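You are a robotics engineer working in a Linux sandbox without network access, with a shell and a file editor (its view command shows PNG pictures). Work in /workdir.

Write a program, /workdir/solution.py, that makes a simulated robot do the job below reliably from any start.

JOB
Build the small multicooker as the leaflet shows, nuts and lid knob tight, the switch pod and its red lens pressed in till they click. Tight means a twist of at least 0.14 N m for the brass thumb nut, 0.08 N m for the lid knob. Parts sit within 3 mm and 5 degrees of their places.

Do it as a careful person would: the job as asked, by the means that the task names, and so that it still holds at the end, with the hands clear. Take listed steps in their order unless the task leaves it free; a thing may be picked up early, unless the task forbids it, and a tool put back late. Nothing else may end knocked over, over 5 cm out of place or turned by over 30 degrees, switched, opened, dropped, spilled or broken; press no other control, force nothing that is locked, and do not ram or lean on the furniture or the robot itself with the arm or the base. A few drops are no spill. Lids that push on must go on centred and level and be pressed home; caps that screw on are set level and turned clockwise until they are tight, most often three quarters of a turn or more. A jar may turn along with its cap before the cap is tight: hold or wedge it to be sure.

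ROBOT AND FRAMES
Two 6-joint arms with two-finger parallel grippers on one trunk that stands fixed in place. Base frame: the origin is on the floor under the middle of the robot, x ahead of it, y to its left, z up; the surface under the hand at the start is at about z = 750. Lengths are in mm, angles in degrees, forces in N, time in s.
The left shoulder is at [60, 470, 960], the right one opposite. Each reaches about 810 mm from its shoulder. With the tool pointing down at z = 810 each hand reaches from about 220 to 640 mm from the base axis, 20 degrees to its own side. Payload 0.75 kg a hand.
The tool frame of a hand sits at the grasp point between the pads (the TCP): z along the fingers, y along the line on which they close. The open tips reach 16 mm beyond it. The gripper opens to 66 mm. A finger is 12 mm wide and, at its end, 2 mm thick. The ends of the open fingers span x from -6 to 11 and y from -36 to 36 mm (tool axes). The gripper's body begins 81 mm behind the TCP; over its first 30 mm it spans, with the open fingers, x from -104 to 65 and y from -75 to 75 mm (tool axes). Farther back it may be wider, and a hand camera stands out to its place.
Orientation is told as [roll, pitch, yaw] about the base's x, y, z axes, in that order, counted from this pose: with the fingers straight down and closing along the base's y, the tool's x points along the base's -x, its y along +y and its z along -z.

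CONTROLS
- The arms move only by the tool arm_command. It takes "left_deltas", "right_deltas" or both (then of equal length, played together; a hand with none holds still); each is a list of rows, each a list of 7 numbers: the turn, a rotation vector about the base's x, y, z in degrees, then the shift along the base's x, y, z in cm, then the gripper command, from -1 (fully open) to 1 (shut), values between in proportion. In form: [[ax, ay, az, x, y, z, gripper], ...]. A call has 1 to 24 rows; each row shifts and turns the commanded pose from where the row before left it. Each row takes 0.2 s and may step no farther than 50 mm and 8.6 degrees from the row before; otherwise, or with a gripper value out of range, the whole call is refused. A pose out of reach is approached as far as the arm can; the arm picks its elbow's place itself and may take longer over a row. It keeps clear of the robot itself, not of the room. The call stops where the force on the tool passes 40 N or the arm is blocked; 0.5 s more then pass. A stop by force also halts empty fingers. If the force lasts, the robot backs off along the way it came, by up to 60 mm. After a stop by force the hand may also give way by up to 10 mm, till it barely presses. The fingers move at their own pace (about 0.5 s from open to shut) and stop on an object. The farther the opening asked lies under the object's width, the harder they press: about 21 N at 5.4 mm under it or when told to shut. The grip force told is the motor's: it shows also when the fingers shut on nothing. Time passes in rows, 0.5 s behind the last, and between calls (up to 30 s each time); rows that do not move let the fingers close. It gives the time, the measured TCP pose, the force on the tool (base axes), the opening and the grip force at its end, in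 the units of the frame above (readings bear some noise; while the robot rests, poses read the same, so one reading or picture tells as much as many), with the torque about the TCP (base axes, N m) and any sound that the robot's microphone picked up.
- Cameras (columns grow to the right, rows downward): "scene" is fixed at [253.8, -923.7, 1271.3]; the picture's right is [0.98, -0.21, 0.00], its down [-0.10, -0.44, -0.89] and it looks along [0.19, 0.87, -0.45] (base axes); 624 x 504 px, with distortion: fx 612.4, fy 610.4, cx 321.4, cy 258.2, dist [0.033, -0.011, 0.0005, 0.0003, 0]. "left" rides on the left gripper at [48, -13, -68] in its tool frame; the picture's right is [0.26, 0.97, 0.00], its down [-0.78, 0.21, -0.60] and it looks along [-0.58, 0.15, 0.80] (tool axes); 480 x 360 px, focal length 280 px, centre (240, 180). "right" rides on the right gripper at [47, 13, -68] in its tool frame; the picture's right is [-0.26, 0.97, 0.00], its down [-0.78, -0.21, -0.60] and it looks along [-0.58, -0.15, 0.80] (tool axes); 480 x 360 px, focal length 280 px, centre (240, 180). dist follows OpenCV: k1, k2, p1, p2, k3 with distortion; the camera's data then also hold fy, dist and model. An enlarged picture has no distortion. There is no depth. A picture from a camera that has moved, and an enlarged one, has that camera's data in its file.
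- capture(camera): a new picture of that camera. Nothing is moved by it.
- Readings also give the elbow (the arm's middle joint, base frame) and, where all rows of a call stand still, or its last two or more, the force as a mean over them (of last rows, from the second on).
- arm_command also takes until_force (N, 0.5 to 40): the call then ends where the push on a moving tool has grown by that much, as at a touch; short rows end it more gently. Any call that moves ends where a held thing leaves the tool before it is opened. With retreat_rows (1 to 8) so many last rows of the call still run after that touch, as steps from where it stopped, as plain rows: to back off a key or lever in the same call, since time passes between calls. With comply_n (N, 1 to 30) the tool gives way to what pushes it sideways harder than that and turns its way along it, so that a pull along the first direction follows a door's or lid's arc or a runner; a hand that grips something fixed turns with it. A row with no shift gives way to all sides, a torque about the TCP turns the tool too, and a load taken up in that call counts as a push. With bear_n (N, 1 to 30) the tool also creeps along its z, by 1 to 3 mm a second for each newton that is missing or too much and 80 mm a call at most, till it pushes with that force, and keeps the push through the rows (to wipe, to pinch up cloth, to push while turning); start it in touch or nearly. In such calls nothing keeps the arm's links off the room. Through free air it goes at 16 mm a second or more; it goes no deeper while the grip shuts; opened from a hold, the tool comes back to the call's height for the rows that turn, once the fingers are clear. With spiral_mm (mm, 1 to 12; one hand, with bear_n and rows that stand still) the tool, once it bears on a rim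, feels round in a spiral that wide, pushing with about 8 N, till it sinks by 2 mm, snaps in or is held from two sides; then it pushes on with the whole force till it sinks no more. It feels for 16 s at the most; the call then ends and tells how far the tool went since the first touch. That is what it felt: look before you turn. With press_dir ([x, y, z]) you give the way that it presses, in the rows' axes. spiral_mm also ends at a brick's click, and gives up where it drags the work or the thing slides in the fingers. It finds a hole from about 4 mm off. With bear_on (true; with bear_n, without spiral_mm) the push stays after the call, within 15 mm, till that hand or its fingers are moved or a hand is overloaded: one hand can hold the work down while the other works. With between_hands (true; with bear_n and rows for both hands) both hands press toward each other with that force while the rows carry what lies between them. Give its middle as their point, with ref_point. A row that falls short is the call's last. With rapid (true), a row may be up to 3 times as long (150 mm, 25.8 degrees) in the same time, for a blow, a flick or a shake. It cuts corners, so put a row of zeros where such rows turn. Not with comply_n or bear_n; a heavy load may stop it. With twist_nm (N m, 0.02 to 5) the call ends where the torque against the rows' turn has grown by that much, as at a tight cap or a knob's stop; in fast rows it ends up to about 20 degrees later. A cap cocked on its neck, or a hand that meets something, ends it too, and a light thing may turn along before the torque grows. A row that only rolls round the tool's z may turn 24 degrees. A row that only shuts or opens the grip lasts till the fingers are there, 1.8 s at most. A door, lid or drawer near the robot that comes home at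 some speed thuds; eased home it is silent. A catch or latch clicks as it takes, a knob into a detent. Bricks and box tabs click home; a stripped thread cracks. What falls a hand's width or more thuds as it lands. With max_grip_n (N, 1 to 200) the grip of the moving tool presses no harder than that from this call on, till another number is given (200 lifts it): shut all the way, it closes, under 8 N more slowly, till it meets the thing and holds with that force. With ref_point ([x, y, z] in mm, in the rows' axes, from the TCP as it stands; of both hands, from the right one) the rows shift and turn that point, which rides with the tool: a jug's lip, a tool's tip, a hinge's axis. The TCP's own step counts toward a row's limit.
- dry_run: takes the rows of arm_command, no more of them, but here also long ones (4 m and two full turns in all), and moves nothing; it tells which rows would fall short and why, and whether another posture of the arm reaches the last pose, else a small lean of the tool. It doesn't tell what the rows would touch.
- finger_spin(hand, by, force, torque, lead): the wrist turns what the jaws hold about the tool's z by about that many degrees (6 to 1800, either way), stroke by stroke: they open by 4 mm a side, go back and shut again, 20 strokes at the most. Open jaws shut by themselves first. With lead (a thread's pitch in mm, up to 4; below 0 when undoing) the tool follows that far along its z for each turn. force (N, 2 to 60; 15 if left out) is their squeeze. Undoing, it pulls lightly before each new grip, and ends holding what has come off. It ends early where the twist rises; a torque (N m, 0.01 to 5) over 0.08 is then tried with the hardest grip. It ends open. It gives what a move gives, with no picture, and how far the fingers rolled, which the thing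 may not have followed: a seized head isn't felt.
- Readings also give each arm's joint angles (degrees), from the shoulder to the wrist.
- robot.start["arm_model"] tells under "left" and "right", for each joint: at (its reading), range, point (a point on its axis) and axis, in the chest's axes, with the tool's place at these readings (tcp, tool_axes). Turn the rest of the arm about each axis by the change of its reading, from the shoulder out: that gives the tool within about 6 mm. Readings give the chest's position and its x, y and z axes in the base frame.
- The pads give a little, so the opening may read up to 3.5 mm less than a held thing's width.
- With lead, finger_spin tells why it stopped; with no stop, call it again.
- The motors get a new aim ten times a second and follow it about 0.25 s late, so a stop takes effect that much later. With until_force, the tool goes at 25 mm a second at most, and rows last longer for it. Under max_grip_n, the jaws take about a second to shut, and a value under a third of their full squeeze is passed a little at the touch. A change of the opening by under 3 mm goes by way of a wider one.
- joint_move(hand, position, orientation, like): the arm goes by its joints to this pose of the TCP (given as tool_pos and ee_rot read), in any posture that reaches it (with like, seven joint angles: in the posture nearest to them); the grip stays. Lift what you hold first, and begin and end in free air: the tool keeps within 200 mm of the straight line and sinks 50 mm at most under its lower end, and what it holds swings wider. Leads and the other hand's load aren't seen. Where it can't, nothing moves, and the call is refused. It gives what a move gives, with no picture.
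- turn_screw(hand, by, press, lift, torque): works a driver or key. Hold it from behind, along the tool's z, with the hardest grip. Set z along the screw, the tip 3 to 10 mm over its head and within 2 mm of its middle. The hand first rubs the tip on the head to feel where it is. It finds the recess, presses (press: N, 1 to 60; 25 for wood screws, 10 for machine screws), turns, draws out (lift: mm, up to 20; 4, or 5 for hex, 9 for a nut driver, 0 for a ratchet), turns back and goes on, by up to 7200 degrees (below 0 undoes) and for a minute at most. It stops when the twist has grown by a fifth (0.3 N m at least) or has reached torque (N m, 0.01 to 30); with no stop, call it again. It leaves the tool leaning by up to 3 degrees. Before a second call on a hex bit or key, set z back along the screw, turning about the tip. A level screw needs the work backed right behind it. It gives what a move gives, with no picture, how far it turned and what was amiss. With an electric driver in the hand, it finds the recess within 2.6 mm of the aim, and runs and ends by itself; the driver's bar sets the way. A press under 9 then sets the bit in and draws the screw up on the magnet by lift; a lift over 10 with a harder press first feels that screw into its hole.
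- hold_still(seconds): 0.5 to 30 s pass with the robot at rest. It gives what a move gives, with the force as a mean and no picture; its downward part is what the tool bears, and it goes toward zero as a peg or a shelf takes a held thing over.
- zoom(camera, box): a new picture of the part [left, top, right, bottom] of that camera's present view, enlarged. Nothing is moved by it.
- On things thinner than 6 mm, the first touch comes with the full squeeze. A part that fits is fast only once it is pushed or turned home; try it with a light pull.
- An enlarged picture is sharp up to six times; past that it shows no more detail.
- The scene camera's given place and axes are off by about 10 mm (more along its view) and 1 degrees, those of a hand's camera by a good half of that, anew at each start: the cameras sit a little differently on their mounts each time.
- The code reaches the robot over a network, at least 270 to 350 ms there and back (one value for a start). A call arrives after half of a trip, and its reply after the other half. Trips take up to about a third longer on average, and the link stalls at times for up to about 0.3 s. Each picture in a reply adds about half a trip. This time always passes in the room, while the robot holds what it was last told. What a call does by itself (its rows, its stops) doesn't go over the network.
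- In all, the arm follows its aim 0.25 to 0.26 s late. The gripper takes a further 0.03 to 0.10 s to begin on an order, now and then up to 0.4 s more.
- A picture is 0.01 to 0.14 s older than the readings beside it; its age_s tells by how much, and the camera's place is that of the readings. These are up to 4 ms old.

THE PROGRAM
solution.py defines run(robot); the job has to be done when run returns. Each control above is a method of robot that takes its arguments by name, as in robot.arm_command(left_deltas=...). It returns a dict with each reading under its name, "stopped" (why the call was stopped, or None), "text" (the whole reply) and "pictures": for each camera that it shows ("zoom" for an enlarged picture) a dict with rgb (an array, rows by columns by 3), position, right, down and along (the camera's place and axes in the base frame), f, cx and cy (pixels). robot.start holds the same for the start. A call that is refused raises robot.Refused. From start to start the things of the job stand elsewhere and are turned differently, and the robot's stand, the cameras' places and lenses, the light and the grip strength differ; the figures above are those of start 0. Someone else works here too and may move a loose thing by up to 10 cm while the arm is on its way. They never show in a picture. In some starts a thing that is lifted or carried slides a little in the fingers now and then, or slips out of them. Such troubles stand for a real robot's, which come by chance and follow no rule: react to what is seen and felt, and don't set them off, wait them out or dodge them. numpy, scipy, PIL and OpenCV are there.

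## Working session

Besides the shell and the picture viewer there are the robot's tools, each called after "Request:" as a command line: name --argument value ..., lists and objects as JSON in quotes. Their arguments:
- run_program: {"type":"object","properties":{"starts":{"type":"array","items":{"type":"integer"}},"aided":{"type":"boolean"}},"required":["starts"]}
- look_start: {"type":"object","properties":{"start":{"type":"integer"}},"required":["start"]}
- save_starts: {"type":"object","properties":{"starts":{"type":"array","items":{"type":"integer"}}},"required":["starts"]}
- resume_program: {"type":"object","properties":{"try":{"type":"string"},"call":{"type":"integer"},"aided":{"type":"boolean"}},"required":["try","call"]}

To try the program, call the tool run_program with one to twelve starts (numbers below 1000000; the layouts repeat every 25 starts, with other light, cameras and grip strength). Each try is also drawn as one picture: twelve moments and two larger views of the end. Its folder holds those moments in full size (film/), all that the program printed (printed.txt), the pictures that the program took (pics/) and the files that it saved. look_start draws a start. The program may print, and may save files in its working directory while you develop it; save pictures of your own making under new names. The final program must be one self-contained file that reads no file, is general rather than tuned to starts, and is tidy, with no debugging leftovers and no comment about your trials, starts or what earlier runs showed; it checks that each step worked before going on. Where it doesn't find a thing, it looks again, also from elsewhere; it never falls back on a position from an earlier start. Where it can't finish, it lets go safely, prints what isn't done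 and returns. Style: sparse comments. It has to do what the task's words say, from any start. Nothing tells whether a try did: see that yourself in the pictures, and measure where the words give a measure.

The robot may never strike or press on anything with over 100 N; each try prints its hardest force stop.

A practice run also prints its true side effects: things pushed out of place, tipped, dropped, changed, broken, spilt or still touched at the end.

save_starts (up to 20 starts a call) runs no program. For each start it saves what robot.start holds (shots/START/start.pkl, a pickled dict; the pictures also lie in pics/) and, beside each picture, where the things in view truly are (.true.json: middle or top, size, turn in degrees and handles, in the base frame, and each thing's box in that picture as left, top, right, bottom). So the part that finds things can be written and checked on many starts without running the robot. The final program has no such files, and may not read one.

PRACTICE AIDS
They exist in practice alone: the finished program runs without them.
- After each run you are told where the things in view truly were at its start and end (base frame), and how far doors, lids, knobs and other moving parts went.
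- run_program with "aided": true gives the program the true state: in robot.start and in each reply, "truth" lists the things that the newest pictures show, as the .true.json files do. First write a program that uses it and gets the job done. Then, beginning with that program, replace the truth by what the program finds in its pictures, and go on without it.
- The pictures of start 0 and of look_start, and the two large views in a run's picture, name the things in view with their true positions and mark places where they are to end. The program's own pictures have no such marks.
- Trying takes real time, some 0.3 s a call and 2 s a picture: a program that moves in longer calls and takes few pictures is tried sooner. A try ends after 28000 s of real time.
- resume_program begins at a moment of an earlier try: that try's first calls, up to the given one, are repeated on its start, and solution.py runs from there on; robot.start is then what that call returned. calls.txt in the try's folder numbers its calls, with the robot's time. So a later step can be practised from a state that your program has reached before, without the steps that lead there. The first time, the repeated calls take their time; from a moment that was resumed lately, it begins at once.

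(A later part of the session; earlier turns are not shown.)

View /workdir/runs/053_start183/film.png

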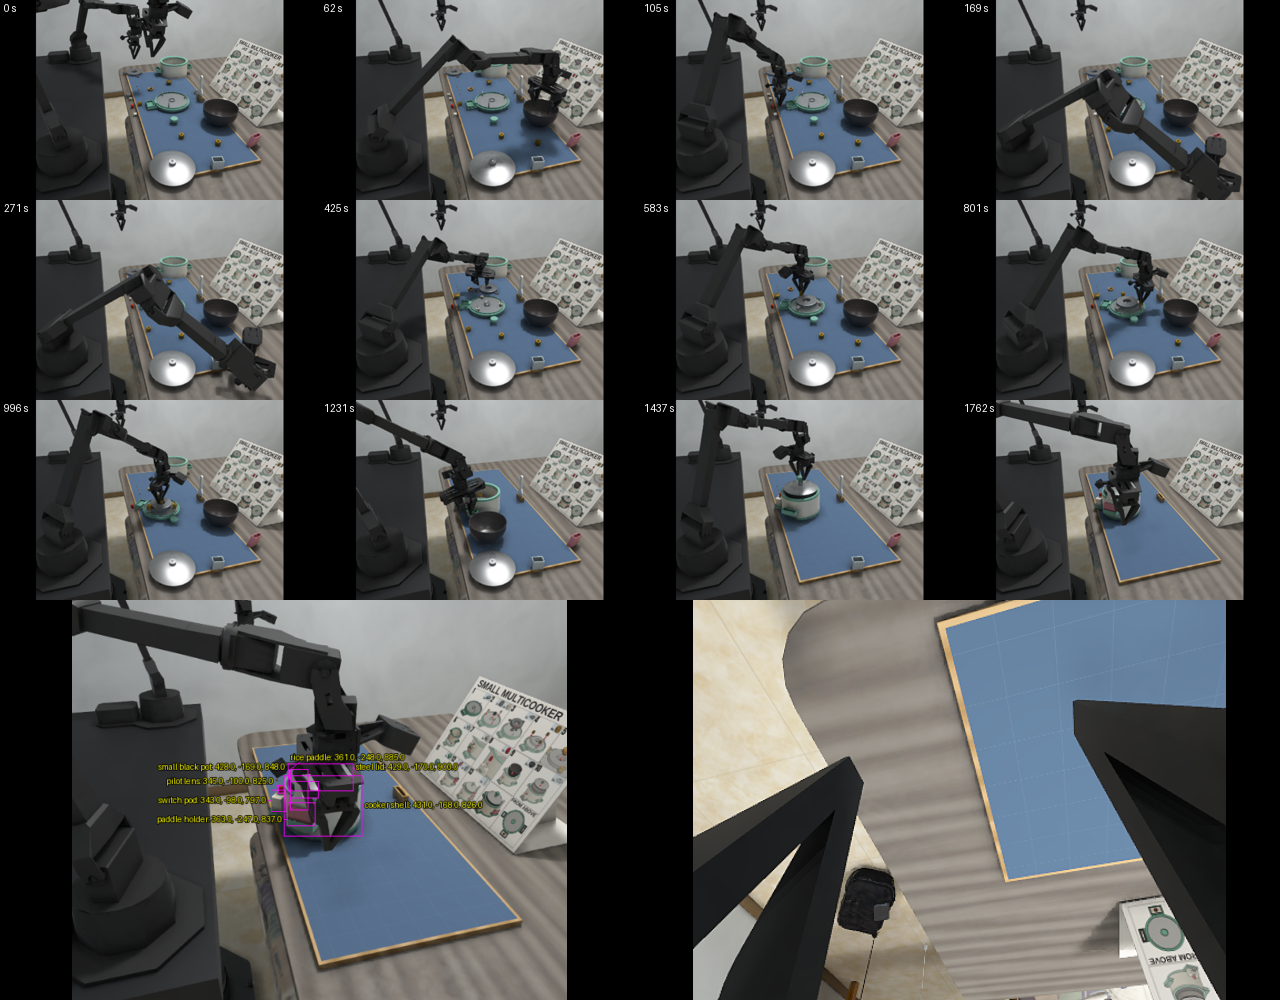

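View /workdir/runs/053_start180/film.png

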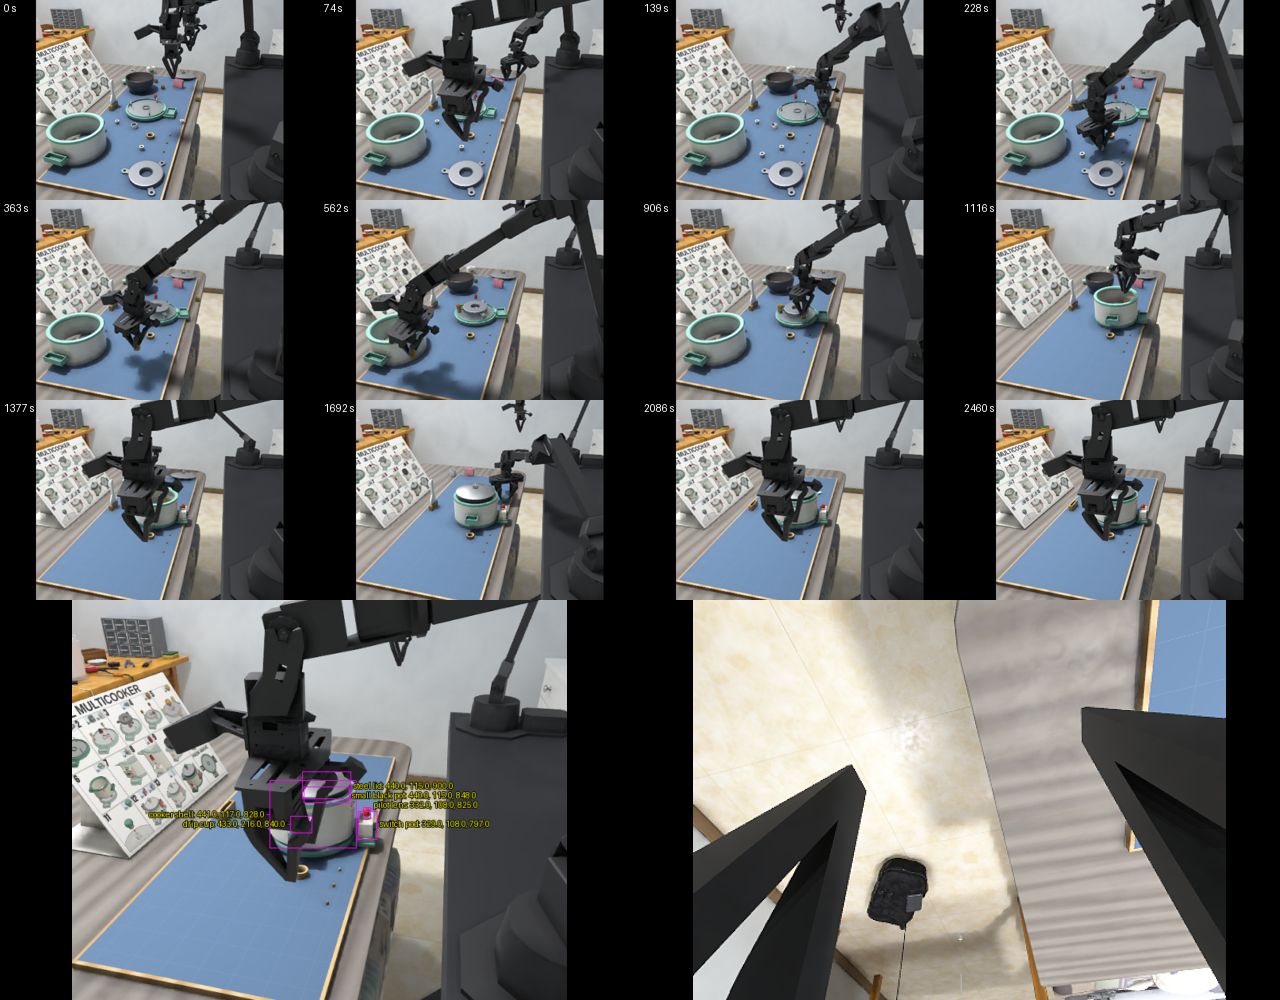

